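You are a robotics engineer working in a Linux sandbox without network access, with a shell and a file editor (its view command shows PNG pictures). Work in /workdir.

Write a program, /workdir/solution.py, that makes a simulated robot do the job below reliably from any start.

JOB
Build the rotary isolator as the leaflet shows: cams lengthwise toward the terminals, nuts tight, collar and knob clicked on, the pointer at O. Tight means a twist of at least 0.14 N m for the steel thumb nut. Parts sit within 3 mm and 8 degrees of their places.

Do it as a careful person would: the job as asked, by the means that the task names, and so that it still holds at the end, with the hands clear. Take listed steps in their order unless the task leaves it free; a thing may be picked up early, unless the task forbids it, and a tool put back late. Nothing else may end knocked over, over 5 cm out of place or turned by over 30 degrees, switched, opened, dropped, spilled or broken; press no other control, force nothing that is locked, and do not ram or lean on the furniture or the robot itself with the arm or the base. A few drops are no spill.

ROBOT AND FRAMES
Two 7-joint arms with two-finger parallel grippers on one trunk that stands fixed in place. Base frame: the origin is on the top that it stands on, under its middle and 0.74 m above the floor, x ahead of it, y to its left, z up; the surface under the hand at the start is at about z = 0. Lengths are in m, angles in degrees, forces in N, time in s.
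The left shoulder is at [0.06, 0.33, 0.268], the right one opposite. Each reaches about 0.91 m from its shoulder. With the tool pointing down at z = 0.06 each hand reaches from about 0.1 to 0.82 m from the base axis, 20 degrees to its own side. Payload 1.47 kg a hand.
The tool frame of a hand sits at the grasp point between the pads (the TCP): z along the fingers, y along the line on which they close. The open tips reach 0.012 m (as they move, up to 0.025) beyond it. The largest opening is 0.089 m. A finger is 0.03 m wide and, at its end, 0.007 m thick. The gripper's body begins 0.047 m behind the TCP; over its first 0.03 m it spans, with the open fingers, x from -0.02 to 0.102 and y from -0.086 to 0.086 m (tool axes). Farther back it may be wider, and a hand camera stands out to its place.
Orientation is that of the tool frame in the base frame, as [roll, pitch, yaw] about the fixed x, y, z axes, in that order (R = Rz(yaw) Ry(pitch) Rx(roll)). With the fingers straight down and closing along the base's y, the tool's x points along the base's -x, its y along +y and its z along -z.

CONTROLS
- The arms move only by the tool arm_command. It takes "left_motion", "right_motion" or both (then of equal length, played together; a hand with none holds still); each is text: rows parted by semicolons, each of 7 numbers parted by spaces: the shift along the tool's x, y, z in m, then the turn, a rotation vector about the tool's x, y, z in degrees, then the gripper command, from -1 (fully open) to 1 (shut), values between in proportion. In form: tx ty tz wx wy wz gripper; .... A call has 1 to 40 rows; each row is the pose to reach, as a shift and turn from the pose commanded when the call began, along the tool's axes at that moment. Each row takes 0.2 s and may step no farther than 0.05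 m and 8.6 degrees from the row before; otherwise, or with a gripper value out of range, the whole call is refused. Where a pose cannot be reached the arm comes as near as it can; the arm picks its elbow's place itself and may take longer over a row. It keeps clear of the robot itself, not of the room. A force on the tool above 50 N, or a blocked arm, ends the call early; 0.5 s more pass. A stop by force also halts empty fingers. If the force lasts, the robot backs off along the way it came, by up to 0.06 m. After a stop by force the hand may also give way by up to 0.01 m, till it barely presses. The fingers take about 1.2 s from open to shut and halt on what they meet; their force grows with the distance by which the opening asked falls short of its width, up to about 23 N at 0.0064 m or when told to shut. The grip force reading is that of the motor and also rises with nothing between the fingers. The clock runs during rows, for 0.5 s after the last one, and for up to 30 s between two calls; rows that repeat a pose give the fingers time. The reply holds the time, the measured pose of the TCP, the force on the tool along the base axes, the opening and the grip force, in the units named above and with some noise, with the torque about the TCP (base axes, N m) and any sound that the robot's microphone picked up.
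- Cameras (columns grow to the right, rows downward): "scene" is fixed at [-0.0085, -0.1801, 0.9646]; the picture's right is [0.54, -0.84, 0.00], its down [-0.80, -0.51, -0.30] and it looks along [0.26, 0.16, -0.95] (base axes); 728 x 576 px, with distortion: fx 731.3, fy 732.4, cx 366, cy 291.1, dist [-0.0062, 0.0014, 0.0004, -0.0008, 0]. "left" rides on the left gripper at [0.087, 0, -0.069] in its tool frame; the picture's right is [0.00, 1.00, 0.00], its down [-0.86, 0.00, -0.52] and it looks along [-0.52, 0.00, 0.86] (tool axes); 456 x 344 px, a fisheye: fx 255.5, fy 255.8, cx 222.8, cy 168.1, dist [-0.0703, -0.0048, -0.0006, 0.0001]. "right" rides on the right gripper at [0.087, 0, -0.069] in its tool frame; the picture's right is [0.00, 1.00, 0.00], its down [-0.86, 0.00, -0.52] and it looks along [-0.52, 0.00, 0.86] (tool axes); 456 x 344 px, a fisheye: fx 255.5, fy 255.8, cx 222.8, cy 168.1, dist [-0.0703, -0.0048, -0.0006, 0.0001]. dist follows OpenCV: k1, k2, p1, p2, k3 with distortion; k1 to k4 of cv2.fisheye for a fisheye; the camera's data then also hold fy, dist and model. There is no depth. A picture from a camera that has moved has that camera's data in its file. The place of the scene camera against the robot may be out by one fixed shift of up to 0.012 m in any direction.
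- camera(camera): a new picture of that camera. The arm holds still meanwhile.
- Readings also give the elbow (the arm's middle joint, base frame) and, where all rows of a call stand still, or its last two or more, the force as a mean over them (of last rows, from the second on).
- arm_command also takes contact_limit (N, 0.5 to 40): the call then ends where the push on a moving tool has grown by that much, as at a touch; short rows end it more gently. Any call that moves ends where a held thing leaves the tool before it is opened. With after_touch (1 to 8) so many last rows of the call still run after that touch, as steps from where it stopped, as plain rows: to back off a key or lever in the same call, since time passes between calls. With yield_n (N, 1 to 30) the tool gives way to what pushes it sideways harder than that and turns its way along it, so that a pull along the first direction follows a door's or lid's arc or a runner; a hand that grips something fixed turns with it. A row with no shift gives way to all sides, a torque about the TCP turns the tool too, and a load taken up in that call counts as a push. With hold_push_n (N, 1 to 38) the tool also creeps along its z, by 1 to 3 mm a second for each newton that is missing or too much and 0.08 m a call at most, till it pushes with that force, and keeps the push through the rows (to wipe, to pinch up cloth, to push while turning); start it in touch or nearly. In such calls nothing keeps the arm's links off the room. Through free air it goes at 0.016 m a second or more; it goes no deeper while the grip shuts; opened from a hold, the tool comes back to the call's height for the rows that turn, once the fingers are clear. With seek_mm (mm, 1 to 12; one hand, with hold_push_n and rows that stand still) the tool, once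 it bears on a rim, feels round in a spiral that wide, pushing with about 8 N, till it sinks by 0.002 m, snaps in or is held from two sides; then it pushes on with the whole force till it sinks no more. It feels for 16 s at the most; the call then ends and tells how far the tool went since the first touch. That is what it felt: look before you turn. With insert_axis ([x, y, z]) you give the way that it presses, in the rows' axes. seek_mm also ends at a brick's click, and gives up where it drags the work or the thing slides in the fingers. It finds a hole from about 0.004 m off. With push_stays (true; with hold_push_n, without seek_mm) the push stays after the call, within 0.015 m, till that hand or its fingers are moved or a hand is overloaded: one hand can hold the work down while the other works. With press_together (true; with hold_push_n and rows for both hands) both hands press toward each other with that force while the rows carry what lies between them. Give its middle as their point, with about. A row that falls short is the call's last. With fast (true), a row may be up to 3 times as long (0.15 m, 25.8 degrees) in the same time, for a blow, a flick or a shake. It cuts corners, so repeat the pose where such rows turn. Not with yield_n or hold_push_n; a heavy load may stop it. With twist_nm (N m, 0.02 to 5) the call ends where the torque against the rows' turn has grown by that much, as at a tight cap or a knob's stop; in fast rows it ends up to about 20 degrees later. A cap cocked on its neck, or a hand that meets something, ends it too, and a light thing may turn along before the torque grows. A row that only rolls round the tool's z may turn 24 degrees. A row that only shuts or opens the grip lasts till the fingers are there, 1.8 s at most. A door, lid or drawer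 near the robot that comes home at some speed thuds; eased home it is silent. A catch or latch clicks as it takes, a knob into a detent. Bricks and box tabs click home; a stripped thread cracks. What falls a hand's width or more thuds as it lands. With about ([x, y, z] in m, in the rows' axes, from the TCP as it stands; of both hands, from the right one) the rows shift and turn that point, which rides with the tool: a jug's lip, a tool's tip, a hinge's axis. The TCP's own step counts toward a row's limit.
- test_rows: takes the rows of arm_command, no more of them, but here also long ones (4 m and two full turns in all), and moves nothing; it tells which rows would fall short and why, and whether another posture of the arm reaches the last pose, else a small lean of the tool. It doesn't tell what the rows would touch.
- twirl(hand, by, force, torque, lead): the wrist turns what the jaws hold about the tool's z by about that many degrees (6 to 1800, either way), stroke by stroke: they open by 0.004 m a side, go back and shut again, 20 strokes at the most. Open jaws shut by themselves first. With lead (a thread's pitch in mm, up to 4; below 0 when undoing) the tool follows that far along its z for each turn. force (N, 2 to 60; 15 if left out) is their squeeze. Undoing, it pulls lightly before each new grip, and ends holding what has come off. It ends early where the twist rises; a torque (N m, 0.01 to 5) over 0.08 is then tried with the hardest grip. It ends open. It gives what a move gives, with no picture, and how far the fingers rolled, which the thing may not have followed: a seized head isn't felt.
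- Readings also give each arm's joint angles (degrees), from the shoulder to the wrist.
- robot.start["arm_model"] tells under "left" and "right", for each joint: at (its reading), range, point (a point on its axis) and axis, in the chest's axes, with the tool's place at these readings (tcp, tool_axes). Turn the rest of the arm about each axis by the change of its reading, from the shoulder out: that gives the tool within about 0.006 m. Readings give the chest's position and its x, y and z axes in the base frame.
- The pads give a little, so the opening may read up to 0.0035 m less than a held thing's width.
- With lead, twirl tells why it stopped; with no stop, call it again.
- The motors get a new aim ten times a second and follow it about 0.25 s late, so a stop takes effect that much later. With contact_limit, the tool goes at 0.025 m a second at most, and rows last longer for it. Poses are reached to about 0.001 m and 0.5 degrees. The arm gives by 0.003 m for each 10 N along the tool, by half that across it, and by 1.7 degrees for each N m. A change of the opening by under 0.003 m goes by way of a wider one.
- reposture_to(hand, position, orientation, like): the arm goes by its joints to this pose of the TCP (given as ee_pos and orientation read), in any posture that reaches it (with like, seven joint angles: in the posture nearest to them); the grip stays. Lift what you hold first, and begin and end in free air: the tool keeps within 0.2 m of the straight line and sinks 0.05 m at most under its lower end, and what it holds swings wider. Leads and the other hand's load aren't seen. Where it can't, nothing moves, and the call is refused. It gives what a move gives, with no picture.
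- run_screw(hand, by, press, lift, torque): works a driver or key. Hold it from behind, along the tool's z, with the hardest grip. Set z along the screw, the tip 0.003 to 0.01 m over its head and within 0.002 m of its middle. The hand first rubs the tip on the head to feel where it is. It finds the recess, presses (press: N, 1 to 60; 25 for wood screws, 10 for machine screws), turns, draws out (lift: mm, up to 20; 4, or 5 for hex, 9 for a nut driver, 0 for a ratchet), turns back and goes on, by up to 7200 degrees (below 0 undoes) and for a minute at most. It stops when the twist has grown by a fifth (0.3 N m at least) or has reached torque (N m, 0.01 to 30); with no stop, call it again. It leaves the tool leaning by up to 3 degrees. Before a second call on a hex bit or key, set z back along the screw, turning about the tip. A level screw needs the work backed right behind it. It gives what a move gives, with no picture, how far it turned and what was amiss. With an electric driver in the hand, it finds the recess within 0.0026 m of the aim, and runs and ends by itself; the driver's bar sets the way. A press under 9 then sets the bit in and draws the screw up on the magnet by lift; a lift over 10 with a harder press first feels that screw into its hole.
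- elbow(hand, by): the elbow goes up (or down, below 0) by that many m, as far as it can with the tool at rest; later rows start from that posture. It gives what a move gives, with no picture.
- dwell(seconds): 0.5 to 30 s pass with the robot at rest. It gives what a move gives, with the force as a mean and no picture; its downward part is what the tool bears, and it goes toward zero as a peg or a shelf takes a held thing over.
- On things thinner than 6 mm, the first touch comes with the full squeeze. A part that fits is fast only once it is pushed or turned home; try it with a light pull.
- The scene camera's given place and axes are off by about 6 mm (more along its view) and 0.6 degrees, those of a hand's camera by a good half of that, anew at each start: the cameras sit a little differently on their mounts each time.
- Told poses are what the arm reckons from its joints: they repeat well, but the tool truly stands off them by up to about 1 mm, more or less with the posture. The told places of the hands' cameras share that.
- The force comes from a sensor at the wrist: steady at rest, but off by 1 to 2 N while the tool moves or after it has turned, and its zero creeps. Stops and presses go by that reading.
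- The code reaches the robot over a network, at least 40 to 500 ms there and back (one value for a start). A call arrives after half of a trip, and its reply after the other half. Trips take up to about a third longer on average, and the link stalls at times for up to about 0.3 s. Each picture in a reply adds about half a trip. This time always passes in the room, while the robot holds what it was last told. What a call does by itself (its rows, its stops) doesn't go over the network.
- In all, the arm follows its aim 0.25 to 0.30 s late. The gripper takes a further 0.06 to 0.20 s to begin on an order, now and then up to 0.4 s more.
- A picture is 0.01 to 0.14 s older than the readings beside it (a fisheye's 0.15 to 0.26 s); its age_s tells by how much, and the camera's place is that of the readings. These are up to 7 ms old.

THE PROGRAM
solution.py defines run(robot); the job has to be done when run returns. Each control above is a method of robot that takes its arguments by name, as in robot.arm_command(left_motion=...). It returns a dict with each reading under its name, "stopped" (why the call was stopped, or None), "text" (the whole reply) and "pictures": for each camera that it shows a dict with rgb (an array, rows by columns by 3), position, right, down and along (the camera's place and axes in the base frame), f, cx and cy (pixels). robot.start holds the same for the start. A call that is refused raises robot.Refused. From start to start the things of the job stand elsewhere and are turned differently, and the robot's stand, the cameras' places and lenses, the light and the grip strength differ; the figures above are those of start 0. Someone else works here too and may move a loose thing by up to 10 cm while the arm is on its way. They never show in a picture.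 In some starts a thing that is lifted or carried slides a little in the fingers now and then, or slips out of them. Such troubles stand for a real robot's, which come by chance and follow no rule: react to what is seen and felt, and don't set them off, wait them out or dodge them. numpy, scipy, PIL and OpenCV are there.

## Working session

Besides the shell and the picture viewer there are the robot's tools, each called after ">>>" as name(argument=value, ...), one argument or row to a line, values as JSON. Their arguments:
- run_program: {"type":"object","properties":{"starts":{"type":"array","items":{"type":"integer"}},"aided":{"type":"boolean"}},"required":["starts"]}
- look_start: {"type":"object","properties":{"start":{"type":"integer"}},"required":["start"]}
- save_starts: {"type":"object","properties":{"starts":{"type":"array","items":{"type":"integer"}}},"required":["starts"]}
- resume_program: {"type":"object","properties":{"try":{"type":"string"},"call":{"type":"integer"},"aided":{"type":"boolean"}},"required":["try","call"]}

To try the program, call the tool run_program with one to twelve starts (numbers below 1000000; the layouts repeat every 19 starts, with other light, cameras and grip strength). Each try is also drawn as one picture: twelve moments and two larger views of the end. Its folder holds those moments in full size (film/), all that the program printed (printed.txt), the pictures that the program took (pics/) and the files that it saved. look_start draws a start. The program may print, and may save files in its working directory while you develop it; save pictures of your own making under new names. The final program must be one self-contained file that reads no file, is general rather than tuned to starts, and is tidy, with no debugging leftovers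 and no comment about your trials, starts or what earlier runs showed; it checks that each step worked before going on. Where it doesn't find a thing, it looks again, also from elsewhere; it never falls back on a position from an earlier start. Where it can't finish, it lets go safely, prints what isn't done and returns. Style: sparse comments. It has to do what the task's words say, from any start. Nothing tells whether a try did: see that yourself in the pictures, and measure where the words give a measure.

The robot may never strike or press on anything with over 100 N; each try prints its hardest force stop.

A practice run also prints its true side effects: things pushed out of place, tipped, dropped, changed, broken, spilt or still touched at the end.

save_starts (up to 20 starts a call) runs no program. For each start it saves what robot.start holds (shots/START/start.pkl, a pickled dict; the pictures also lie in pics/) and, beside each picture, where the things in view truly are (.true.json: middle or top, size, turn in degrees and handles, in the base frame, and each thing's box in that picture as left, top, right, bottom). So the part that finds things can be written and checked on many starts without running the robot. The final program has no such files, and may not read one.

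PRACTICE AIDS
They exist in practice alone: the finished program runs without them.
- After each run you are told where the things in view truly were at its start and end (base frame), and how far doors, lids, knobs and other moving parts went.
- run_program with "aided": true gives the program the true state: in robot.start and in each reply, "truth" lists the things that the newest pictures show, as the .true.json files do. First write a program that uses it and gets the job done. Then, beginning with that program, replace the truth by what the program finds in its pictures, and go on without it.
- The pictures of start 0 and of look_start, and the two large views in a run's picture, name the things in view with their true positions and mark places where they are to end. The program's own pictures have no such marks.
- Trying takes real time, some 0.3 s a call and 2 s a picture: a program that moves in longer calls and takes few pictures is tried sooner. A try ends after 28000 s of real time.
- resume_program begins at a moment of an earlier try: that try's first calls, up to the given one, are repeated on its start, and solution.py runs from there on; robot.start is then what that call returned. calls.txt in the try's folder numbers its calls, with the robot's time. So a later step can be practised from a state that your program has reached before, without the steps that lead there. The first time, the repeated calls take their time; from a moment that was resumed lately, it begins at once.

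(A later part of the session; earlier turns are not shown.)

```bash
cd /workdir/dev; cat d_tumble.py; cat e_stray.py
```

```text
# ---------------------------------------------------------------- parts that have tumbled

def sphere(count):
    z, a = np.linspace(-1, 1, 2 * count + 1)[1::2], np.arange(count) * np.pi * (3 - np.sqrt(5))
    return np.c_[np.sqrt(1 - z * z) * np.cos(a), np.sqrt(1 - z * z) * np.sin(a), z]


def some(rows, count):
    return rows[np.linspace(0, len(rows) - 1, count).astype(int)]


def posed(points, places, turns):
    return points @ turns.transpose(0, 2, 1) + places[:, None]


class Solid:
    """How a shape looks from every side: points on its edges and in its silhouette, measured from its middle."""
    SIDES = sphere(240)

    def __init__(self, shape):
        self.shape, self.middle = shape, shape.height / 2 * UP
        rims = np.vstack([np.c_[p, np.full(len(p), z), t, np.zeros(len(p))] for slab in shape.slabs
                          for loop in slab.loops for p, t in [along(loop, MM)] for z in (slab.foot, slab.top)])
        self.hull = rims[:, :3] - self.middle
        self.radius = np.linalg.norm(self.hull, axis=1).max()
        cloud = np.mgrid[-1:1:61j, -1:1:61j, -1:1:61j].reshape(3, -1).T * self.radius
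        self.core = some(cloud[np.any([slab.contains(cloud + self.middle, MM) for slab in shape.slabs], axis=0)], 61)
        self.edges, self.patches, sizes = [], [], []
        for side in self.SIDES:
            edges = np.vstack([rims, self.flanks(side)])
            edges = edges[~self.march(edges[:, :3], side, 0.4 * MM)[1].any(axis=1)]
            across = np.linalg.svd(side[None])[2][1:] * self.radius
            grid = np.mgrid[-1:1:34j, -1:1:34j].reshape(2, -1).T @ across + self.middle + side * self.radius
            steps, inside = self.march(grid, -side, 0)
            patch = steps[np.arange(len(grid)), inside.argmax(axis=1)][inside.any(axis=1)]
            self.edges.append(some(edges, 120) - [*self.middle, 0, 0, 0])
            self.patches.append(some(patch, 60) - self.middle)
            sizes.append((len(edges), len(patch)))
        self.edges, self.patches = np.float32(self.edges), np.float32(self.patches)
        self.sizes = sizes / np.mean(sizes, axis=0)
        self.area = np.mean(sizes, axis=0)[1] * (2 * self.radius / 33) ** 2

    def flanks(self, side):
        """The upright lines at which the slabs' walls turn out of sight."""
        lines = []
        for slab in self.shape.slabs:
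            loop = slab.loops[0]
            facing = (np.roll(loop, -1, axis=0) - loop) @ [side[1], -side[0]] > 0
            step = MM / max(np.hypot(*side[:2]), 0.1)
            lines += [(*corner, z, *UP) for corner in loop[facing != np.roll(facing, 1)]
                      for z in np.arange(slab.foot + step / 2, slab.top, step)]
        return np.reshape(lines, (-1, 6))

    def march(self, points, direction, depth):
        steps = points[:, None] + np.arange(MM, 2 * self.radius, 1.2 * MM)[:, None] * direction
        return steps, np.any([slab.contains(steps, depth) for slab in self.shape.slabs], axis=0)


class Clues:
    """What a picture tells of a missing part: how edges run, and which pixels speak for it (+1) or against (-1)."""

    def __init__(self, view, kind, bench):
        self.view, self.ground = view, view.ground()
        self.shown = view.shows(self.ground)
        foreign = np.float32(view.foreign(view.rgb))
        areas, lines = bench.sketch(view)
        self.unexplained = foreign * self.shown * ~areas
        new = kind.has_hue(chroma(view.rgb) - view.mat) & cv2.erode(np.uint8(bench.was_bare(self.ground)), np.ones((7, 7)))
        # Steel mirrors the mat, but darker.
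        light, mat = view.rgb[..., 1], np.float32((1 - foreign) * self.shown)
        usual = cv2.blur(light * mat, (91, 91)) / (cv2.blur(mat, (91, 91)) + 1e-3)
        self.votes = np.float32(self.unexplained * new - mat * np.clip((light / (usual + 1) - 0.65) / 0.25, 0, 1))
        dy, dx = np.gradient(np.dstack([0.6 * np.log(view.rgb + 15), 0.35 * foreign]), axis=(0, 1))
        tensor = np.float32(np.dstack([(dy * dy - dx * dx).sum(axis=2), -2 * (dx * dy).sum(axis=2),
                                       (dx * dx + dy * dy).sum(axis=2)]) * (self.shown & ~lines)[..., None])
        wide = cv2.GaussianBlur(tensor, (0, 0), 1.8)
        self.coarse = wide[..., :2] / (wide[..., 2:] + 0.0015)
        self.fine = tensor[..., :2] / (0.5 * tensor[..., 2:] + 0.8 * wide[..., 2:] + 0.002)

    def spots(self, solid, near):
        """Where something of about the right size and colour has turned up, likeliest first."""
        eye, found = self.view.eye, []
        blots = cv2.morphologyEx(np.uint8(self.votes > 0.6), cv2.MORPH_OPEN, np.ones((3, 3)))
        _, _, sizes, centres = cv2.connectedComponentsWithStats(blots)
        for pixels, ground in zip(sizes[1:, cv2.CC_STAT_AREA], lookup(self.ground, centres[1:])):
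            spot = ground + (eye - ground) * 10 * MM / eye[2]
            share = pixels * (np.linalg.norm(spot - eye) / self.view.lens["f"]) ** 2 / solid.area
            if 0.15 < share < 3 and distance(spot, eye) < 1.3 * eye[2]:
                found.append((abs(np.log(share)) + 4 * distance(spot, near), spot))
        return [spot for _, spot in sorted(found, key=lambda entry: entry[0])]

    def clutter(self, points):
        """How much of a margin round some points is neither mat nor anything known."""
        outside = np.ones(self.shown.shape, np.uint8)
        cv2.fillConvexPoly(outside, cv2.convexHull(np.int32(self.view.project(points))), 0)
        away = cv2.distanceTransform(outside, cv2.DIST_L2, 3)
        return self.unexplained[(away > 4) & (away < 12)].mean()

    def score(self, solid, places, turns, sharp):
        """How well each of many poses explains the picture."""
        side = (np.einsum("ni,nij->nj", self.view.eye - places, turns) @ solid.SIDES.T).argmax(axis=1)
        every = 1 if sharp else 4
        edges = solid.edges[:, ::every][side]
        pixels = self.view.project(posed(edges[..., :3], places, turns))
        a, b = np.moveaxis(self.view.project(posed(edges[..., :3] + MM * edges[..., 3:], places, turns)) - pixels, -1, 0)
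        field = lookup(self.fine if sharp else self.coarse, pixels)
        agree = (field[..., 0] * (a * a - b * b) + field[..., 1] * 2 * a * b) / (a * a + b * b + 0.01)
        votes = lookup(self.votes, self.view.project(posed(solid.patches[:, ::every][side], places, turns)))
        return (agree.mean(axis=1) - 0.15) * solid.sizes[side, 0] + 0.4 * votes.mean(axis=1) * solid.sizes[side, 1]


class Floor:
    """The heights of the known things round a spot, on which a part may have come to rest."""

    def __init__(self, bench, spot):
        self.corner = spot[:2] - 200 * MM
        cells = np.moveaxis(np.mgrid[0:400, 0:400, 0:1], 0, -1)[:, :, 0] * MM + [*self.corner, 0]
        heights = np.zeros((400, 400), np.float32)
        for shape, pose in bench.known():
            local = (cells - pose[:3]) @ turn(*pose[3:])
            for slab in shape.slabs:
                heights = np.maximum(heights, np.float32((slab.inside(local) > 0) * (pose[2] + slab.top)))
        self.heights, self.around = heights, cv2.dilate(heights, np.ones((7, 7)))

    def above(self, heights, points):
        return points[..., 2] - lookup(heights, (points[..., 1::-1] - self.corner[::-1]) / MM)

    def tops(self):
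        cells = np.argwhere(self.heights[::3, ::3] > 0) * 3
        return np.c_[cells * MM + self.corner, self.heights[tuple(cells.T)]]

    def clear(self, places, eye):
        """Whether the line of sight to each place is free."""
        sight = places[:, None] + np.linspace(0.04, 0.45, 12)[:, None] * (eye - places)[:, None]
        return (self.above(self.heights, sight) > 0).mean(axis=1) > 0.9

    def oddness(self, solid, places, turns):
        """A penalty for poses that sink into the mat or into things, or that float."""
        lowest = places[:, 2] + (turns[:, 2] @ solid.hull.T).min(axis=1)
        afloat = np.minimum(lowest, self.above(self.around, posed(some(solid.hull, 90), places, turns)).min(axis=1))
        sunk = (self.above(self.heights, posed(solid.core, places, turns)) < 0).mean(axis=1)
        return sunk + 60 * np.maximum(-lowest - 0.7 * MM, 0) + np.clip(30 * (afloat - 0.7 * MM), 0, 0.15)


def locate(solid, clues, floor, spot, spread):
    """Searches all places and attitudes near a spot; returns the best middle, turn and score."""
    random = np.random.default_rng(0)

    def rate(places, turns, sharp):
        seen = np.array([floor.clear(places, c.view.eye) & lookup(c.shown, c.view.project(places)) for c in clues])
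        total = (seen * [clue.score(solid, places, turns, sharp) for clue in clues]).sum(axis=0)
        return total / np.maximum(seen.sum(axis=0), 2) - floor.oddness(solid, places, turns)

    # Attitudes in which the part lies low are tried more often.
    attitudes = Rotation.from_quat(random.normal(size=(40000, 4))).as_matrix()
    depths = -(attitudes[:, 2] @ solid.hull.T).min(axis=1)
    odds = np.exp(-depths / (3 * MM))
    odds = 0.7 * odds / odds.sum() + 0.3 / len(odds)
    found = []
    for _ in range(int(8 + (spread / (10 * MM)) ** 2)):
        chosen = random.choice(len(odds), 8000, p=odds)
        turns, places = attitudes[chosen], np.c_[spot[:2] + random.uniform(-spread, spread, (8000, 2)), depths[chosen]]
        places[:, 2] += np.maximum(0, MM - floor.above(floor.heights, posed(solid.core, places, turns)).min(axis=1))
        found.append((places, turns, rate(places, turns, False)))
    places, turns, scores = (np.concatenate(column) for column in zip(*found))
    for keep, tries, stride, sharp in ([(1200, 8, 2.5, False)] * 4 + [(500, 12, 1.3, False)] * 4
                                       + [(250, 12, 1.0, True)] * 5 + [(25, 60, 0.6, True)] * 6):
        order = np.argsort(-scores)[:20000]
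        cells = np.rint(np.c_[places / (0.3 * solid.radius), 3 * turns[:, :, 2]])[order]
        best = order[np.sort(np.unique(cells, axis=0, return_index=True)[1])[:keep]]
        steps = random.normal(size=(len(best), tries, 6)) * stride * MM * random.uniform(0.2, 1.2, (len(best), tries, 1))
        steps[:, 0] = 0
        nudges = Rotation.from_rotvec(steps[..., 3:].reshape(-1, 3) * 1.3 / solid.radius).as_matrix()
        places = (places[best, None] + steps[..., :3]).reshape(-1, 3)
        turns = nudges @ np.repeat(turns[best], tries, axis=0)
        scores = rate(places, turns, sharp)
        best = scores.reshape(-1, tries).argmax(axis=1) + np.arange(len(best)) * tries
        places, turns, scores = places[best], turns[best], scores[best]
    return places[scores.argmax()], turns[scores.argmax()], scores.max()


# ---------------------------------------------------------------- taking hold of a tumbled part

Grip = namedtuple("Grip", "cost stop width opening shape spin")


def columns(points, spot):
    """Obstacles with the space beneath them filled in; sparser away from a spot."""
    points = points[np.linalg.norm(points[:, :2] - spot[:2], axis=1) < 0.3]
    points = np.vstack([points * [1, 1, share] for share in np.linspace(1, 0.08, 12)])
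    grain = np.where(np.linalg.norm(points[:, :2] - spot[:2], axis=1) < 0.07, 2.5 * MM, 12 * MM)[:, None]
    return points[np.unique(np.c_[np.rint(points / grain), grain], axis=0, return_index=True)[1]]


def plainly_seen(views, spot, kinds):
    """The things near a spot that all of some views show lying flat, best first."""
    things = [thing for view in views for thing in recognise(Overhead(view, spot, 0.13), kinds)
              if fit(thing.shape, views, thing.pose, FLAT)[1] > 0.52]
    return sorted(things, key=lambda thing: -thing.quality)


def copper(views, middle, spin):
    """How much some views speak for (+) or against (-) a wafer's contact strips being on its top face."""
    votes = 0
    for view, y in product(views, (-21, 21)):
        points = middle + MM * np.array([(x, y, 7) for x in (0, -9, 9)]) @ spin.T
        sight = view.eye - points[0]
        if view.shows(points).all() and sight @ spin[:, 2] > 0.25 * np.linalg.norm(sight):
            warmth = chroma(view.sample(view.project(points)))[:, 1]
            votes += min(1, np.abs(warmth[1:] - warmth[0]).min() / 0.07 - 1)
    return votes


class Stray:
    """A part in any attitude, as found in some views."""

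    def __init__(self, kind, views, bench, spot, spread):
        self.kind, self.shape, self.views, self.floor = kind, kind.body, views, Floor(bench, spot)
        clues = [Clues(view, kind, bench) for view in views]
        self.middle, spin, self.match = locate(kind.solid, clues, self.floor, spot, spread)
        same = 90 if self.shape is LYING_SPINDLE else 180 if len(self.shape.slabs) == 1 else 360
        self.spins = sorted((spin @ turn(0, roll) for roll in range(0, 360, same)), key=tilt_of)
        if self.shape is WAFER:
            self.spins = [max(self.spins, key=lambda spin: copper(views, self.middle, spin))]
        self.skin = self.shape.skin - kind.solid.middle
        points = self.skin @ spin.T + self.middle
        self.top = points[:, 2].max()
        self.score = self.match - max(0, np.mean([clue.clutter(points) for clue in clues]) - 0.1)
        self.on_mat = points[:, 2].min() < 3 * MM and self.floor.above(self.floor.heights, points * [1, 1, 0]).min() == 0

    def at_rest(self):
        """The part as a loose thing, if it stands the right way up on the mat."""
        if not self.on_mat or tilt_of(self.spins[0]) > 25 or self.shape is LYING_SPINDLE:
            return None
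        things = plainly_seen(self.views, self.middle, [self.kind])
        return next((thing for thing in things if distance(thing.pose, self.middle) < 6 * MM), None)

    def squared(self, spin, closing):
        """The attitude once jaws have closed along a line, and how far they turned the part."""
        local = closing @ spin
        face = max(np.eye(3) if self.shape.period else (UP, unit(bearing(local))), key=lambda f: abs(f @ local))
        face = spin @ face * np.sign(face @ local)
        angle = np.arccos(min(1, face @ closing))
        return Rotation.from_rotvec(np.cross(face, closing) / np.sinc(angle / np.pi)).as_matrix() @ spin, np.degrees(angle)

    def righting_grips(self, heading, lean):
        """Grips with the hand in one attitude; they cost the less, the more upright the part can then be set down."""
        axes, outcomes = tool_axes(heading, lean), []
        for spin in self.spins:
            spin, askew = self.squared(spin, axes[:, 1])
            final = np.clip(lean_of(spin.T @ axes), *LEANS)
            outcomes.append((tilt_of(tool_axes(0, final) @ axes.T @ spin), askew, final, spin))
        tilt, askew, final, spin = min(outcomes, key=lambda outcome: outcome[0] + 0.1 * abs(outcome[2]))
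        lying, gripped, down = self.skin @ self.spins[0].T @ axes, self.skin @ spin.T @ axes, -tool_axes(0, final)[2]
        for shift, rise in product((0, 8, -8, 20, -20, 31, -31), (-12, -6, 0, 6)):
            tip = self.middle + shift * MM * unit(heading) + rise * MM * UP
            tip[2] = max(tip[2], 1.5 * MM + pad_drop(lean))
            p, q = (points - (tip - self.middle) @ axes for points in (gripped, lying))
            between = p[(np.abs(p[:, 0]) < 15 * MM) & (p[:, 2] < 0) & (p[:, 2] > -30 * MM)]
            passed = q[np.abs(q[:, 0]) < 17 * MM + 4 * pad_drop(lean)]
            if len(between) < 4 or len(passed) < 4:
                continue
            contacts = [between[y > y.max() - 0.7 * MM].mean(axis=0) for y in (between[:, 1], -between[:, 1])]
            purchase = min(min(15 * MM - abs(c[0]), -c[2]) for c in contacts)
            width, opening = np.ptp(between[:, 1]), 2 * np.abs(passed[:, 1]).max() + 9 * MM
            if purchase > 1.2 * MM and width < opening - 4 * MM and opening < FULL_GAP:
                fall = max(0, pad_drop(final) - (p @ down).max())
                topples = np.interp(tilt, (0, 20, 40, 55, 100, 120, 180), (0, 2, 7, 18, 22, 30, 36))
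                cost = (topples + askew / 3 + abs(lean) / 30 + abs(final) / 60 + 1200 * max(0, 5 * MM - purchase)
                        + 300 * fall + 60 * abs(shift) * MM + 150 * (opening - width))
                stop = station(tip - finger_reach(width) * axes[:, 2], heading, lean=lean)
                yield Grip(cost, stop, width, opening, self.shape, spin)

    def raising_grips(self):
        """Grips on a spindle that lies level, from which a quarter turn of the hand stands it up."""
        width = LYING_SPINDLE.height
        for flip, lean, shift in product((0, 180), LEANS, (18, 30)):
            heading = bearing(self.spins[0][:, 0]) + flip
            top = np.sign(lean) * unit(heading)
            tip = self.middle * [1, 1, 0] + shift * MM * top + (1.5 * MM + pad_drop(lean)) * UP
            stop = station(tip - finger_reach(width) * tool_axes(heading, lean)[:, 2], heading, lean=lean)
            yield Grip(shift / 10 - 8, stop, width, width + 12 * MM, SPINDLE, turn(bearing(top), 0, 89.9))

    def grips(self, obstacles):
        """All grips that leave the hand room."""
        grips = []
        if self.shape is LYING_SPINDLE and self.on_mat and self.top < 12 * MM:
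            self.middle[2] = LYING_SPINDLE.height / 2
            grips += self.raising_grips()
        for by, lean in product(range(0, 360, 10), (LEANS[0], -45, -20, 0, 12, LEANS[1])):
            grips += sorted(self.righting_grips(bearing(self.spins[0][:, 2]) + by, lean), key=lambda g: g.cost)[:8]
        obstacles = columns(np.vstack([obstacles, self.floor.tops()]), self.middle)
        if self.shape is not LYING_SPINDLE:
            # A post that the part is threaded on passes between the fingers.
            obstacles = obstacles[np.linalg.norm(obstacles[:, :2] - self.middle[:2], axis=1) > 13 * MM]
        for grip in grips:
            spare = room(grip.stop, grip.opening, obstacles, grip.width)
            if spare > 0.5 * MM:
                yield grip._replace(cost=grip.cost + 1000 * max(0, 6 * MM - spare),
                                    opening=min(FULL_GAP, grip.opening + np.clip(spare - 2 * MM, 0, 8 * MM)))
```

```bash
cd /workdir/dev; sed -n 268,325p f_job.py; cat d_find.py
```

```text
                self.lose(hold)
            hold.gap, hold.first_sight = arm.gap, None
            raise Again("the %s shifted in the fingers" % hold.kind.name)

    def lose(self, hold):
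        self.hold, self.astray = None, hold.pose()[:3]
        if hold.shape is SPINDLE and distance(self.astray, self.stand()) < 6 * MM:
            self.astray = None
            self.refill_stand()
        hold.arm.grip(hold.gap + 7 * MM)
        hold.arm.rise(HIGH_Z)
        raise Slipped("the %s slipped out of the fingers" % hold.kind.name)

    def carry(self, *path, within=3 * MM):
        try:
            self.hold.arm.go(*path, within=within)
        except Halted:
            self.hold.arm.grip(0)
            self.check_grip()
            raise
        self.check_grip()

    def lift(self):
        """Raises the part to where it passes over everything, with the hand not leaning back."""
        arm, z = self.hold.arm, self.hold.travel_z()
        self.carry(*overhead(arm.here, max(z, arm.at[2]))[::-1])

    def release(self, arm, slack):
        arm.grip(arm.gap + slack)
        self.hold = None
        arm.rise(max(TRAVEL_Z, arm.at[2] + 0.03))

    def put_down(self):
        """Sets the part in the hand on bare mat where it is easy to take again, as upright as there is room for."""
        hold, arm = self.hold, self.hold.arm
        obstacles = self.bench.obstacles()
        spots = np.array([(x, arm.side * y, 0) for x in np.arange(0.14, 0.45, 0.015) for y in np.arange(-0.05, 0.45, 0.015)])
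        spots = spots[[distance(s, arm.shoulder) > 0.245 and np.hypot(*s[:2]) > 0.17 for s in spots]]
        free = cKDTree(obstacles[:, :2]).query(spots[:, :2])[0] - hold.shape.radius
        merit = np.minimum(free, 0.045) - 0.03 * np.linalg.norm(spots[:, :2] - arm.at[:2], axis=1)
        leans = dict.fromkeys(np.clip(hold.lean, least, LEANS[1]) for least in (LEANS[0], -45, -20, 0))
        for lean, spot in product(leans, spots[np.argsort(-merit)[:40]]):
            around = columns(obstacles, spot)
            for twist in (0, 45, -45, 90, -90) if lean > -25 else (75, -75, 50, -50, 100, -100):
                stop = hold.resting(spot, arm.outward(spot) + twist, lean)
                path = overhead(stop, hold.travel_z()) + [raised(stop, stop[2] + 0.025)]
                if room(stop, hold.gap + 14 * MM, around) > 6 * MM and arm.reaches(path + [stop], hold.gap):
                    return self.set_on_mat(path, stop, spot)
        raise Trouble("there is no room to put the %s down" % hold.kind.name)

    def set_on_mat(self, path, stop, spot):
        hold, arm = self.hold, self.hold.arm
        self.carry(*path, within=8 * MM)
        arm.feel(raised(stop, stop[2] - 1.5 * MM), 3, 2 * MM)
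        self.check_grip()
        pose = self.bench.last_place[hold.kind] = hold.pose() * [1, 1, 0, 1, 0, 0]
        if hold.first_sight:
            self.bench.loose.append(Thing(hold.kind, pose, 2.5))
# ---------------------------------------------------------------- finding things

def chroma(colours):
    """Greenness and warmth, which shadows leave alone."""
    r, g, b = np.moveaxis(np.log(np.maximum(colours, 0) + 8), -1, 0)
    return np.stack([g - (r + b) / 2, r - b], axis=-1)


class Overhead:
    """A picture redrawn as seen from straight above."""
    STEP, LEVEL, HALF = 1.5 * MM, 13 * MM, 50

    def __init__(self, view, centre, reach):
        self.view = view
        a = np.arange(-reach, reach, self.STEP)
        self.grid = np.stack(np.broadcast_arrays(centre[0] + a[:, None], centre[1] + a, self.LEVEL), axis=-1)
        self.seen = view.shows(self.grid)
        self.seen &= np.linalg.norm(self.grid - view.eye, axis=2) < 1.9 * view.eye[2]
        colours = view.sample(view.project(self.grid))
        self.foreign = np.float32(view.foreign(colours))
        layers = np.dstack([np.log(np.maximum(colours.mean(axis=2), 0) + 20), 0.7 * self.foreign])
        dx, dy = np.gradient(layers, axis=(0, 1))
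        inner = cv2.erode(np.uint8(self.seen), np.ones((3, 3)))
        norm = inner / ((dx * dx + dy * dy).sum(axis=2) + 0.005)
        self.fields = cv2.GaussianBlur(np.float32(np.dstack([
            (dy * dy - dx * dx).sum(axis=2) * norm, -2 * (dx * dy).sum(axis=2) * norm,
            (self.foreign - 0.5) * self.seen])), (0, 0), 0.7)

    def template(self, slab, yaw):
        half = int((np.linalg.norm(slab.loops[0], axis=1).max() + 10 * MM) / self.STEP)
        spin = turn(yaw)[:2, :2]
        depth = slab.inside(np.moveaxis(np.mgrid[-half:half + 1, -half:half + 1], 0, -1) * self.STEP @ spin)
        inner, outer = depth > MM, (depth < -4 * MM) & (depth > -9 * MM)
        kernel = np.zeros((*depth.shape, 3), np.float32)
        kernel[..., 2] = 0.5 * (inner / inner.sum() - outer / outer.sum())
        points, sides = (np.vstack(v) @ spin.T for v in zip(*(along(loop, MM) for loop in slab.loops)))
        doubled = np.c_[sides[:, 0] ** 2 - sides[:, 1] ** 2, 2 * sides[:, 0] * sides[:, 1], np.zeros(len(sides))]
        np.add.at(kernel, tuple(np.rint(points / self.STEP).astype(int).T + half), 0.7 * doubled / len(points))
        return kernel, half

    def candidates(self, shape, least):
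        """The likeliest poses of a shape that lies flat, and how well it matches there."""
        yaws = np.arange(0, shape.period, 10) if shape.period else [0]
        scores = []
        for yaw in yaws:
            kernel, half = self.template(shape.face, yaw)
            padded = cv2.copyMakeBorder(self.fields, half, half, half, half, cv2.BORDER_CONSTANT)
            scores.append(cv2.matchTemplate(padded, kernel, cv2.TM_CCORR))
        best, poses = np.max(scores, axis=0), []
        for _ in range(8):
            cell = np.unravel_index(best.argmax(), best.shape)
            if best[cell] < least:
                break
            ray = self.grid[cell] - self.view.eye
            spot = self.view.eye + ray * (shape.face.top - self.view.eye[2]) / ray[2]
            poses.append((np.array([*spot[:2], 0, yaws[np.argmax([s[cell] for s in scores])], 0, 0]), best[cell]))
            best[np.linalg.norm(self.grid - self.grid[cell], axis=2) < shape.radius] = 0
        return poses


def tint(view, shape, pose):
    """The face's brightness, greenness, warmth and patchiness; NaN unless it lies in plain view on the mat."""
    face = shape.face_points[view.visible(shape, pose, shape.face_points)]
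    ring = placed(np.c_[oval(2 * shape.radius + 14 * MM), np.zeros(48)], pose)
    ring = ring[view.shows(ring) & ~shape.hides(ring, pose, view.eye)]
    if len(face) < 10 or len(ring) < 16 or view.shows(placed(shape.points, pose)).mean() < 0.85:
        return np.full(4, np.nan)
    colours = view.sample(view.project(placed(face, pose)))
    colour = np.median(colours, axis=0)
    patchy = np.percentile(np.linalg.norm(chroma(colours) - chroma(colour), axis=1), 96)
    around = view.sample(view.project(ring))
    mat = around[view.foreign(around) < 0.5]
    if len(mat) < 0.45 * len(around):
        return np.full(4, np.nan)
    light = np.log((colour.mean() + 8) / (np.median(mat.mean(axis=1)) + 8))
    return np.array([light, *(chroma(colour) - view.mat), patchy])


def mark_strength(view, shape, pose):
    marks, weights = shape.marks
    spots = placed(np.array(marks) * MM, pose)
    strength = np.log(view.sample(view.project(spots)).clip(0) + 8) @ weights
    return strength.mean() if view.shows(spots).all() else -9.0


FLAT = (5 * MM, 5 * MM, 0, 8, 0, 0)


def refine(view, shape, pose):
    """Fits a candidate; on glossy marked parts its outline may be that of the foot or of the top."""
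    if shape is BASE:
        pose, score = fit_afloat(view, shape, pose)
        return pose * [1, 1, 0, 1, 1, 1], score
    if not shape.marks:
        return fit(shape, [view], pose, FLAT)
    fits = []
    for drop in (0.0, 0.5 * shape.face.top, shape.face.top):
        spot = pose[:2] + (pose[:2] - view.eye[:2]) * drop / (view.eye[2] - shape.face.top)
        turned = [np.array([*spot, 0, pose[3] + by, 0, 0]) for by in range(0, 360, 90 if shape.period else 12)]
        fits += [fit(shape, [view], p, FLAT) for p in sorted(turned, key=lambda p: -mark_strength(view, shape, p))[:2]]
    return max(fits, key=lambda found: found[1] + 0.5 * mark_strength(view, shape, found[0]))


def fit_afloat(view, shape, pose):
    """Fits a large shape with its height left free, as an uncorrected camera may be well off in height."""
    return max((fit(shape, [view], pose + [0, 0, z, 0, 0, 0], (8 * MM, 8 * MM, 8 * MM, 5, 0, 0), (8, 5, 3, 2, 1.5))
                for z in (0, -9 * MM, 9 * MM)), key=lambda found: found[1])


def fit_with_mount(shape, views, rough, mount):
    """Finds a shape and corrects the camera's mount; a shift of the mount shows as a miss that turns with the hand."""
    singles = [fit_afloat(view, shape, Overhead(view, rough, 0.11).candidates(shape, -9)[0][0])[0] for view in views]
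    design = np.vstack([np.c_[np.eye(3, 2), -view.tool_axes] for view in views])
    x, y, *shift = np.linalg.lstsq(design, np.concatenate([pose[:3] for pose in singles]), rcond=None)[0]
    mount[:3] += shift
    return fit(shape, views, [x, y, 0, *rough[3:]], (0.01, 0.01, 0, 3, 0, 0), (8, 5, 3, 2, 1.5, 1.5), mount=mount)


class Thing:
    def __init__(self, kind, pose, quality):
        self.kind, self.shape, self.pose, self.quality = kind, kind.shape, pose, quality

    def overlaps(self, other):
        return any(a.shape.covers(b.pose[:3], a.pose, 5 * MM) for a, b in ((self, other), (other, self)))


def recognise(overhead, kinds):
    view, found = overhead.view, []
    for shape in dict.fromkeys(kind.shape for kind in kinds):
        alike = [kind for kind in kinds if kind.shape is shape]
        for rough, match in overhead.candidates(shape, alike[0].match):
            if any(kind.has_colour(tint(view, shape, rough)) for kind in alike):
                pose, score = refine(view, shape, rough)
                colour = tint(view, shape, pose)
                found += [Thing(kind, pose, match + score) for kind in alike
                          if score > 0.42 and kind.has_colour(colour)]
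    things = []
    for thing in sorted(found, key=lambda t: -t.quality - 20 * t.shape.radius * (t.shape.radius > 20 * MM)):
        if not any(thing.overlaps(other) for other in things):
            things.append(thing)
    return things


# The robot's own mast and the bracket at its foot.
MAST = np.vstack([np.mgrid[-0.1:0.071:0.01, -0.03:0.031:0.01, 0.12:0.13].reshape(3, -1).T,
                  np.c_[oval(0.05), np.full(48, 0.3)]])


class Bench:
    """What lies where: loose things, fixed ones, and where bare mat has been seen."""
    CELL = 4 * MM

    def __init__(self):
        self.loose, self.fixed = [], []
        self.last_place = {kind: np.array([0.3, 0.0, 0.0]) for kind in KINDS.values()}
        self.cells = np.moveaxis(np.mgrid[-0.12:0.72:self.CELL, -0.64:0.64:self.CELL, 0:1], 0, -1)[:, :, 0]
        self.bare = np.zeros(self.cells.shape[:2], bool)

    def scan(self, view, centre, reach, kinds):
        near = view.shows(self.cells) & (np.linalg.norm(self.cells - view.eye, axis=2) < 2.3 * view.eye[2])
        self.bare |= near & (view.foreign(view.sample(view.project(self.cells))) < 0.3)
        self.loose = [thing for thing in self.loose if not self.has_gone(thing, view)]
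        for new in recognise(Overhead(view, centre, reach), kinds):
            spot = new.pose[None, :3] + new.shape.face.top * UP
            if any(shape.covers(spot, pose, 0)[0] or shape.hides(spot, pose, view.eye)[0] for shape, pose in self.fixed):
                continue
            if all(old.kind is new.kind or old.quality < new.quality + 0.1 for old in self.loose if old.overlaps(new)):
                self.enter(new)

    @staticmethod
    def has_gone(thing, view):
        face = placed(thing.shape.face_points, thing.pose)
        plain = view.shows(face).all() and distance(thing.pose, view.eye) < 1.2 * view.eye[2]
        return plain and view.foreign(view.sample(view.project(face))).mean() < 0.25

    def vacate(self, shape, pose):
        self.bare |= shape.covers(self.cells, pose, 12 * MM)

    def best(self, kind):
        return max((thing for thing in self.loose if thing.kind is kind), key=lambda t: t.quality, default=None)

    def known(self):
        return self.fixed + [(thing.shape, thing.pose) for thing in self.loose]

    def sketch(self, view):
        """The pixels that known things account for: all that they cover, and their edges."""
        areas, lines = np.zeros((2, *view.rgb.shape[:2]), np.uint8)
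        for shape, pose in self.known():
            for slab in shape.slabs:
                loop = along(slab.loops[0], 4 * MM)[0]
                corners = np.vstack([np.c_[loop, np.full(len(loop), z)] for z in (slab.foot, slab.top)])
                outline = cv2.convexHull(np.int32(view.project(placed(corners, pose)) + 0.5))
                cv2.fillConvexPoly(areas, outline, 1)
                if slab.top - slab.foot > 50 * MM:
                    cv2.fillConvexPoly(lines, outline, 1)
            rims = shape.points[view.visible(shape, pose, shape.points, self.fixed)]
            for pixel in np.int32(view.project(placed(rims, pose)) + 0.5).tolist():
                cv2.circle(lines, pixel, 2, 1, -1)
        return cv2.dilate(areas, np.ones((7, 7))) > 0, lines > 0

    def was_bare(self, points):
        return lookup(self.bare, (points[..., 1::-1] - self.cells[0, 0, 1::-1]) / self.CELL)

    def enter(self, thing):
        """Notes a thing in place of whatever was thought to lie there."""
        self.loose = [old for old in self.loose if not old.overlaps(thing)] + [thing]
        self.last_place[thing.kind] = thing.pose

    def obstacles(self, but=None):
        """Points on everything but one thing; whatever is unknown is taken to rise steeply from its rim."""
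        known, unknown = self.known(), ~self.bare
        for shape, pose in known:
            unknown &= ~shape.covers(self.cells, pose, 12 * MM)
        inward = self.CELL * cv2.distanceTransform(np.uint8(unknown), cv2.DIST_L2, 3)
        # What stands at the back of the mat, like the leaflet, goes on rising right out to its sides.
        bulky = cv2.morphologyEx(np.uint8(unknown), cv2.MORPH_OPEN, np.ones((5, 31))) & (self.cells[..., 0] > 0.38)
        inward = np.maximum(inward, self.CELL * np.maximum.accumulate(bulky).cumsum(axis=0))
        rest = np.dstack([self.cells[..., :2], 5 * MM + 1.9 * np.minimum(inward, 0.14)])[inward > 0]
        hulls = [placed(shape.hull, pose) for shape, pose in known if not (but and pose is but.pose)]
        return np.vstack([MAST, rest, *hulls])
```

```bash
cd /workdir/dev; cat e_arm.py; cat h6.py h5.py; cat t40.py t41.py t39.py
```

```text
# ---------------------------------------------------------------- arms

FULL_GAP = 0.0889
TRAVEL_Z = 0.145
HIGH_Z = 0.23
WRIST_RANGE = 160.0
LEANS = (-65, 25)


class Trouble(Exception):
    """A step did not work."""


class Halted(Trouble):
    """A move through free air did not arrive."""


def tool_axes(heading, lean=0.0):
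    """`heading` is the side the hand camera is on; `lean` tips the hand toward it."""
    return turn(heading, 0.0, lean) @ np.diag([1.0, -1.0, -1.0])


def lean_of(axes):
    return np.degrees(np.arctan2(-axes[2, 0], -axes[2, 2]))


def station(point, heading, z=None, lean=0.0):
    return np.array([point[0], point[1], point[2] if z is None else z, heading, lean])


def raised(stop, z):
    return station(stop, stop[3], z, stop[4])


def is_like(stop, other):
    return distance(stop, other) < 0.015 and abs(wrap(stop[3] - other[3])) < 15 and abs(stop[4] - other[4]) < 10


def overhead(stop, z):
    """The way to a point above a station: the hand only leans back once it is there."""
    return [station(stop, stop[3], z)] * bool(stop[4] < -5) + [raised(stop, z)]


def pad_drop(lean):
    """How far the lower corner of a fingertip hangs below its middle."""
    return 15 * MM * abs(np.sin(np.radians(lean)))


def room(stop, opening, obstacles, closing_to=None):
    """How near the hand comes to any obstacle on its way down to a station."""
    p = (obstacles - stop[:3]) @ tool_axes(*stop[3:])
    tip, pad = finger_reach(closing_to or opening), opening / 2
    blocks = ((-0.016, 0.016, pad + 0.008, tip), (-0.016, 0.016, pad + 0.015, tip - 0.008),
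              (-0.018, 0.018, pad + 0.022, tip - 0.035), (-0.022, 0.022, max(pad + 0.045, 0.062), tip - 0.046),
              (-0.04, 0.108, 0.045, -0.046))
    gaps = [np.linalg.norm(np.maximum(0, [np.maximum(back - p[:, 0], p[:, 0] - front), np.abs(p[:, 1]) - side,
                                          p[:, 2] - end]), axis=0) for back, front, side, end in blocks]
    return float(np.min(gaps, initial=1.0))


class Arm:
    """One arm. Rows count from the commanded pose, so that is kept track of as `aim`."""

    def __init__(self, robot, name, bench):
        self.robot, self.name, self.bench = robot, name, bench
        self.side = 1 if name == "left" else -1
        self.shoulder = np.add(robot.start["arm_model"][name]["point"][0], robot.start["chest position"])
        self.parked = False
        self.snapped = False
        self.knocks = 0
        self.read(robot.start)
        self.opening = self.gap
        self.mount = camera_on_tool(robot.start["pictures"][name], self.at, self.axes)

    def read(self, reply):
        self.reply = reply
        self.at = np.array(reply[self.name + "_ee_pos"], float)
        self.axes = Rotation.from_euler("xyz", reply[self.name + "_orientation"], degrees=True).as_matrix()
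        self.gap = reply[self.name + "_finger_gap"]
        self.joints = np.array(reply[self.name + "_joint angles"], float)
        self.force = np.array(reply[self.name + "_ft_force"], float)
        self.aim, self.aim_axes = self.at, self.axes
        for sound in re.findall("snap|click|pop", " ".join(re.findall("heard.*", reply["text"]))):
            self.snapped = sound != "pop"
        return reply

    @property
    def heading(self):
        return bearing(self.axes[:, 1]) + 90

    @property
    def here(self):
        return station(self.aim, bearing(self.aim_axes[:, 1]) + 90, lean=lean_of(self.aim_axes))

    def outward(self, point):
        return bearing(np.subtract(point[:2], self.shoulder[:2]))

    def wrist(self, stop):
        return wrap(stop[3] - self.outward(stop))

    def strain(self, stop):
        """How awkward a station is for this arm; infinite where it is not worth a try."""
        stretch = distance(stop[:3] + 0.3 * np.sin(np.radians(stop[4])) * unit(stop[3]), self.shoulder)
        across, wrist = -self.side * stop[1], abs(self.wrist(stop))
        if not 0.17 < stretch < 0.72 or across > 0.15 or wrist > WRIST_RANGE:
            return np.inf
        return 10 * max(0, across + 0.03) + wrist / 200 + 60 * max(0, 0.21 - stretch) + 0.3 * self.parked

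    def trace(self, path, stride, swing):
        """Stations along a path; it curves round the shoulder and keeps the wrist off its stop."""
        stops = [np.array([distance(s, self.shoulder), self.outward(s), s[2], self.wrist(s), s[4]])
                 for s in (self.here, *path)]
        steps = []
        for a, b in zip(stops, stops[1:]):
            radial, around, rise, twist, tip = b - a
            length = np.linalg.norm([radial, np.radians(around) * max(a[0], b[0]), rise])
            count = int(max(length / stride, np.hypot(around + twist, tip) / swing)) + 1
            steps += [station(self.shoulder + r * unit(angle), angle + wrist, z, lean)
                      for r, angle, z, wrist, lean in np.linspace(a, b, count + 1)[1:]]
        return steps

    def motion(self, steps, opening):
        grip = np.clip(1 - 2 * opening / FULL_GAP, -1, 1)
        rows = [(*((stop[:3] - self.aim) @ self.aim_axes),
                 *Rotation.from_matrix(self.aim_axes.T @ tool_axes(*stop[3:])).as_rotvec(degrees=True), grip)
                for stop in steps]
        return {self.name + "_motion": ";".join(" ".join("%.5f" % v for v in row) for row in rows)}

    def call(self, control, **arguments):
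        self.parked = False
        return self.read(getattr(self.robot, control)(**arguments))

    def play(self, steps, correct=0.0, **options):
        """Runs rows and tells why they stopped. The next rows make up for `correct` of a small miss."""
        stopped = self.call("arm_command", **self.motion(steps, self.opening), **options)["stopped"]
        self.knocks += "passed its limit" in (stopped or "")
        if not stopped or "row's line" in stopped:
            miss = self.at - steps[-1][:3]
            kept = (np.abs(miss) < 1.5 * MM) | (np.abs(self.force) > 4)
            kept[2] &= not stopped
            self.aim = self.at - (1 - correct) * miss * kept
            askew = Rotation.from_matrix(self.axes.T @ tool_axes(*steps[-1][3:])).as_rotvec()
            askew *= (1 - correct) * (np.abs(askew) < 0.015)
            self.aim_axes = self.axes @ Rotation.from_rotvec(askew).as_matrix()
        return stopped

    def reaches(self, path, opening):
        if any(abs(self.wrist(stop)) > WRIST_RANGE for stop in path):
            return False
        try:
            return "short" not in self.robot.test_rows(**self.motion(self.trace(path, 0.15, 45.0), opening))["text"]
        except self.robot.Refused:
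            return False

    def detour(self, goal):
        """Stations nearer the shoulder to go by, if the direct way passes close to what stands at the back."""
        tall = self.bench.obstacles()
        tall = tall[(tall[:, 0] > 0.38) & (tall[:, 2] > 0.1)]
        spare = [room(stop, FULL_GAP, tall) for stop in [self.here] + self.trace([goal], 0.03, 12.0)]
        if min(spare) >= min(0.03, spare[0] - 3 * MM, spare[-1] - 3 * MM):
            return ()
        return tuple(stop - [*(np.clip(distance(stop, self.shoulder) - 0.3, 0, 0.16) * unit(self.outward(stop))), 0, 0]
                     for stop in (self.here, goal))

    def go(self, *path, opening=None, within=3 * MM):
        """Moves through free air and comes to rest."""
        self.opening = self.opening if opening is None else opening
        path = self.detour(path[0]) + path
        for _ in range(3):
            steps = self.trace(path, 0.045, 8.0)
            steps += steps[-1:] * 2
            for first in range(0, len(steps), 40):
                if self.play(steps[first:first + 40], correct=0.5):
                    raise Halted("the %s hand was stopped on its way" % self.name)
            path = path[-1:]
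            if np.linalg.norm(self.at - path[0][:3]) < within:
                return
        if np.linalg.norm(self.at - path[0][:3]) > max(within, 3 * MM):
            raise Halted("the %s hand fell short" % self.name)

    def feel(self, stop, limit, stride=3 * MM):
        """Moves straight to a station, unless the push grows by `limit`; tells whether it did."""
        count = min(40, int(np.linalg.norm(stop[:3] - self.aim) / stride) + 1)
        steps = [station(point, stop[3], lean=stop[4]) for point in np.linspace(self.aim, stop[:3], count + 1)[1:]]
        return bool(self.play(steps, contact_limit=limit))

    def rise(self, z=TRAVEL_Z):
        if self.at[2] < z - 3 * MM:
            self.go(raised(self.here, z), within=10 * MM)
        if self.here[4] < -5:
            self.go(station(self.aim, self.here[3]), within=10 * MM)

    def grip(self, opening):
        self.opening = opening
        self.play([self.here])

    def roll(self, wind, point, step=22.0, **options):
        """Turns the hand till the wrist joint stands at `wind`; tells how far clockwise, and whether it was stopped."""
        start, before = self.here, self.side * self.joints[6]
        stops = np.linspace(start, station(point, start[3] + wind - before), int(abs(wind - before) / step) + 2)
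        stopped = self.play(stops[1:], **options)
        return before - self.side * self.joints[6], bool(stopped)

    def meets_twist(self, torque):
        reply = self.call("twirl", hand=self.name, by=70.0, torque=torque)
        self.opening = self.gap
        return "rose to the torque" in (reply["stopped"] or "")

    def look(self):
        picture = self.robot.camera(camera=self.name)["pictures"][self.name]
        return View(picture, self.at, self.axes, self.gap, self.mount)

    def park(self):
        """Goes out of the other arm's way and takes up the plain, elbow-up posture."""
        if self.parked:
            return
        home = station((self.shoulder[0] + 0.22, self.shoulder[1] + self.side * 0.09, 0.28), -self.side * 70)
        try:
            self.rise()
            if self.at[2] < 0.25:
                self.go(home, within=10 * MM)
        except Halted:
            if self.at[2] < HIGH_Z - 0.02:
                raise
        plain = [-22, -50, 0, 148, 0, 82, -92]
        if np.abs(self.joints - plain).max() > 6:
            angles = Rotation.from_matrix(tool_axes(home[3])).as_euler("xyz", degrees=True)
            self.call("reposture_to", hand=self.name, position=home[:3].tolist(), orientation=angles.tolist(), like=plain)
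        self.parked = True




# ---- harness: let the parts that fasten fall from right over their seats
TIMES = {'nut': 1, 'collar': 2, 'knob': 2}
def _insert(job, seat, entry, f=Job.insert):
    hold = job.hold; arm = hold.arm; key = ('falls', len(job.wanted))
    if ST.get(key, 0) < TIMES.get(hold.kind.name, 0):
        ST[key] = ST.get(key, 0) + 1; ST['looks'] = 0
        rng = np.random.default_rng(int(1e6 * abs(job.arms[0].mount[0])) + len(job.wanted) + 50 * ST[key])
        stop = hold.station(seat) + [*rng.normal(0, 1.5 * MM, 2), 0, 0, 0]
        job.carry(*overhead(stop, hold.travel_z() - rng.uniform(0, 0.015)))
        arm.grip(hold.gap + 0.02)
        P('FALL', hold.kind.name); job.lose(hold)
    return f(job, seat, entry)
Job.insert = _insert
def _guard(job, *a):
    ST['looks'] = ST.get('looks', 0) + 1
    if ST['looks'] > 16: raise Trouble('too many looks')
_wrap(Job, 'inspect', None, _guard)
_wrap(Job, 'fit_part', None, lambda *a: ST.update(looks=0))

# ---- harness: let each part fall once on its way, in the real build (BUILD) or without fitting it
BUILD, ODDS = True, 0.35
def fall(job, rng, stop):
    hold = job.hold; arm = hold.arm
    steps = arm.trace(overhead(stop, hold.travel_z()), 0.045, 8.0); steps += steps[-1:] * 3
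    k = min(int(rng.integers(max(0, len(steps) - 5), len(steps) - 2)), 36)
    steps += steps[-1:] * 3
    key = arm.name + '_motion'
    text = ';'.join(([arm.motion(steps[:k], 0)[key]] if k else []) + [arm.motion(steps[k:k + 3], hold.gap + 0.03)[key]])
    arm.call('arm_command', **{key: text})
    P('FALL', hold.kind.name, 'row', k, 'of', len(steps) - 3)
    job.lose(hold)
def _insert(job, seat, entry, f=Job.insert):
    if ST.get('step') != len(job.wanted):
        ST['step'] = len(job.wanted)
        rng = np.random.default_rng(int(1e6 * abs(job.arms[0].mount[0])) + len(job.wanted))
        if rng.random() < ODDS and job.hold.shape is not SPINDLE: fall(job, rng, job.hold.station(seat))
    if BUILD or job.hold.shape is SPINDLE: return f(job, seat, entry)
    job.let_go(); raise StopIteration
Job.insert = _insert
def _build(job):
    job.survey()
    order = [0, 9, 12, 1, 8, 11, 10, 2, 3, 7]
    for i in order:
        name = STEPS[i][0]
        try: job.fit_part(*STEPS[i]); print('OK', name)
        except StopIteration: print('OK', name)
        except (Trouble, job.robot.Refused) as e:
            print('FAILED', name, e)
            job.clear_hands(); job.hold = job.astray = None
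        job.wanted.append(name)
if not BUILD: Job.build = _build
from util import *
import sys,time,glob
g={}; exec(src('a_head','b_shapes','c_view','d_parts','d_find','d_tumble','e_arm','e_stray'),g); globals().update(g)
exec(open('t25.py').read().split("NAMES=")[1].join(["NAMES=",""]).split("def one")[0])
np.set_printoptions(suppress=True,precision=0,linewidth=200)
def cases(run):
    G=[ls for _,ls in groups(run) if ls[0]['base'] is not None and distance(ls[0]['spot'],ls[0]['base'])<0.06]
    out=[]
    for a,b in zip(G,G[1:]):
        if a[0]['spread']>0.04 and b[0]['spread']<0.02 and a[0]['step']==b[0]['step']: out.append((run,a,b))
    return out[:2]
def one(c):
    run,a,b=c; l=b[-1]; k=KINDS[l['name']]; bench=bench_of(l)
    T=[t for x in a+b for t in x['truth'] if k.name.split()[0] in t['name'] and k.name.split()[-1] in t['name']]
    res=[]
    for ls in (a,a+b):
        t0=time.time(); s=Stray(k,[mkview(g,x) for x in ls],bench,l['base'][:3],0.06)
        d=min([np.linalg.norm(s.middle-t['centre']) for t in T]+[9])
        res.append('%d views %.2f %s %s %.0fs'%(len(ls),s.score,'true ' if d<.004 else 'FALSE',(s.middle-l['base'][:3])*1000,time.time()-t0))
    return '%s:%-4d %-11s | %s'%(run,l['n'],k.name,' | '.join(res))
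if __name__=='__main__':
    from multiprocessing import Pool
    C=[c for r in sys.argv[1:] for c in cases(r)]
    with Pool(2) as P:
        for r in P.imap(one,C): print(r,flush=True)
from t40 import *
ims=[]
for run,k,off in (('034_start51',0,[38,-3,14]),('034_start52',0,[-34,-2,14])):
    _,a,b=cases(run)[k]; l=b[-1]; bench=bench_of(l); kind=KINDS[l['name']]; spot=l['base'][:3]+np.array(off)*MM
    fl=Floor(bench,spot)
    for x in a+b:
        v=mkview(g,x)
        if not (fl.clear(spot[None],v.eye)[0] and v.shows(spot)): continue
        c=v.project(spot); S=400; z=S/110; M=np.array([[-z,0,S/2+z*c[0]],[0,-z,S/2+z*c[1]]])
        im=np.ascontiguousarray(x['pic']['rgb'][...,::-1]); lines=bench.sketch(v)[1]
        cl=Clues(v,kind,bench)
        e=np.uint8(np.clip(np.linalg.norm(cl.fine,axis=2)*255,0,255)); im2=np.dstack([lines*np.uint8(120),e,e])
        for i in (im,im2):
            i=cv2.warpAffine(i,M,(S,S),flags=cv2.INTER_CUBIC); cv2.circle(i,(S//2,S//2),int(z*255*0.011/np.linalg.norm(v.eye-spot)),(0,0,255),1); ims.append(i)
print(len(ims)); sheet(ims,4,'a',360)
from util import *
import sys
g={}; exec(src('a_head','b_shapes','c_view','d_parts','d_find'),g)
ims=[]
for run in sys.argv[1:]:
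    L=[l for l in load(run) if l['step']>=9 and l['tag']=='inspect' and np.hypot(*(l['spot'][:2]-l['base'][:2]))<0.06][:4]
    for l in L:
        v=mkview(g,l); c=v.project(l['base'][:3]+[0,0,0.075]); S=450; z=S/200
        M=np.array([[-z,0,S/2+z*c[0]],[0,-z,S/2+z*c[1]]])
        im=cv2.warpAffine(np.ascontiguousarray(l['pic']['rgb'][...,::-1]),M,(S,S),flags=cv2.INTER_CUBIC)
        cv2.putText(im,f"{run} {l['n']} {np.int32(l['at']*1000)}",(5,20),0,0.6,(0,255,255),2); ims.append(im)
    print(run,[(t['centre'],t['tilt']) for l in L[:1] for t in l['truth'] if 'nut' in t['name']])
sheet(ims,4,'a',420)
```

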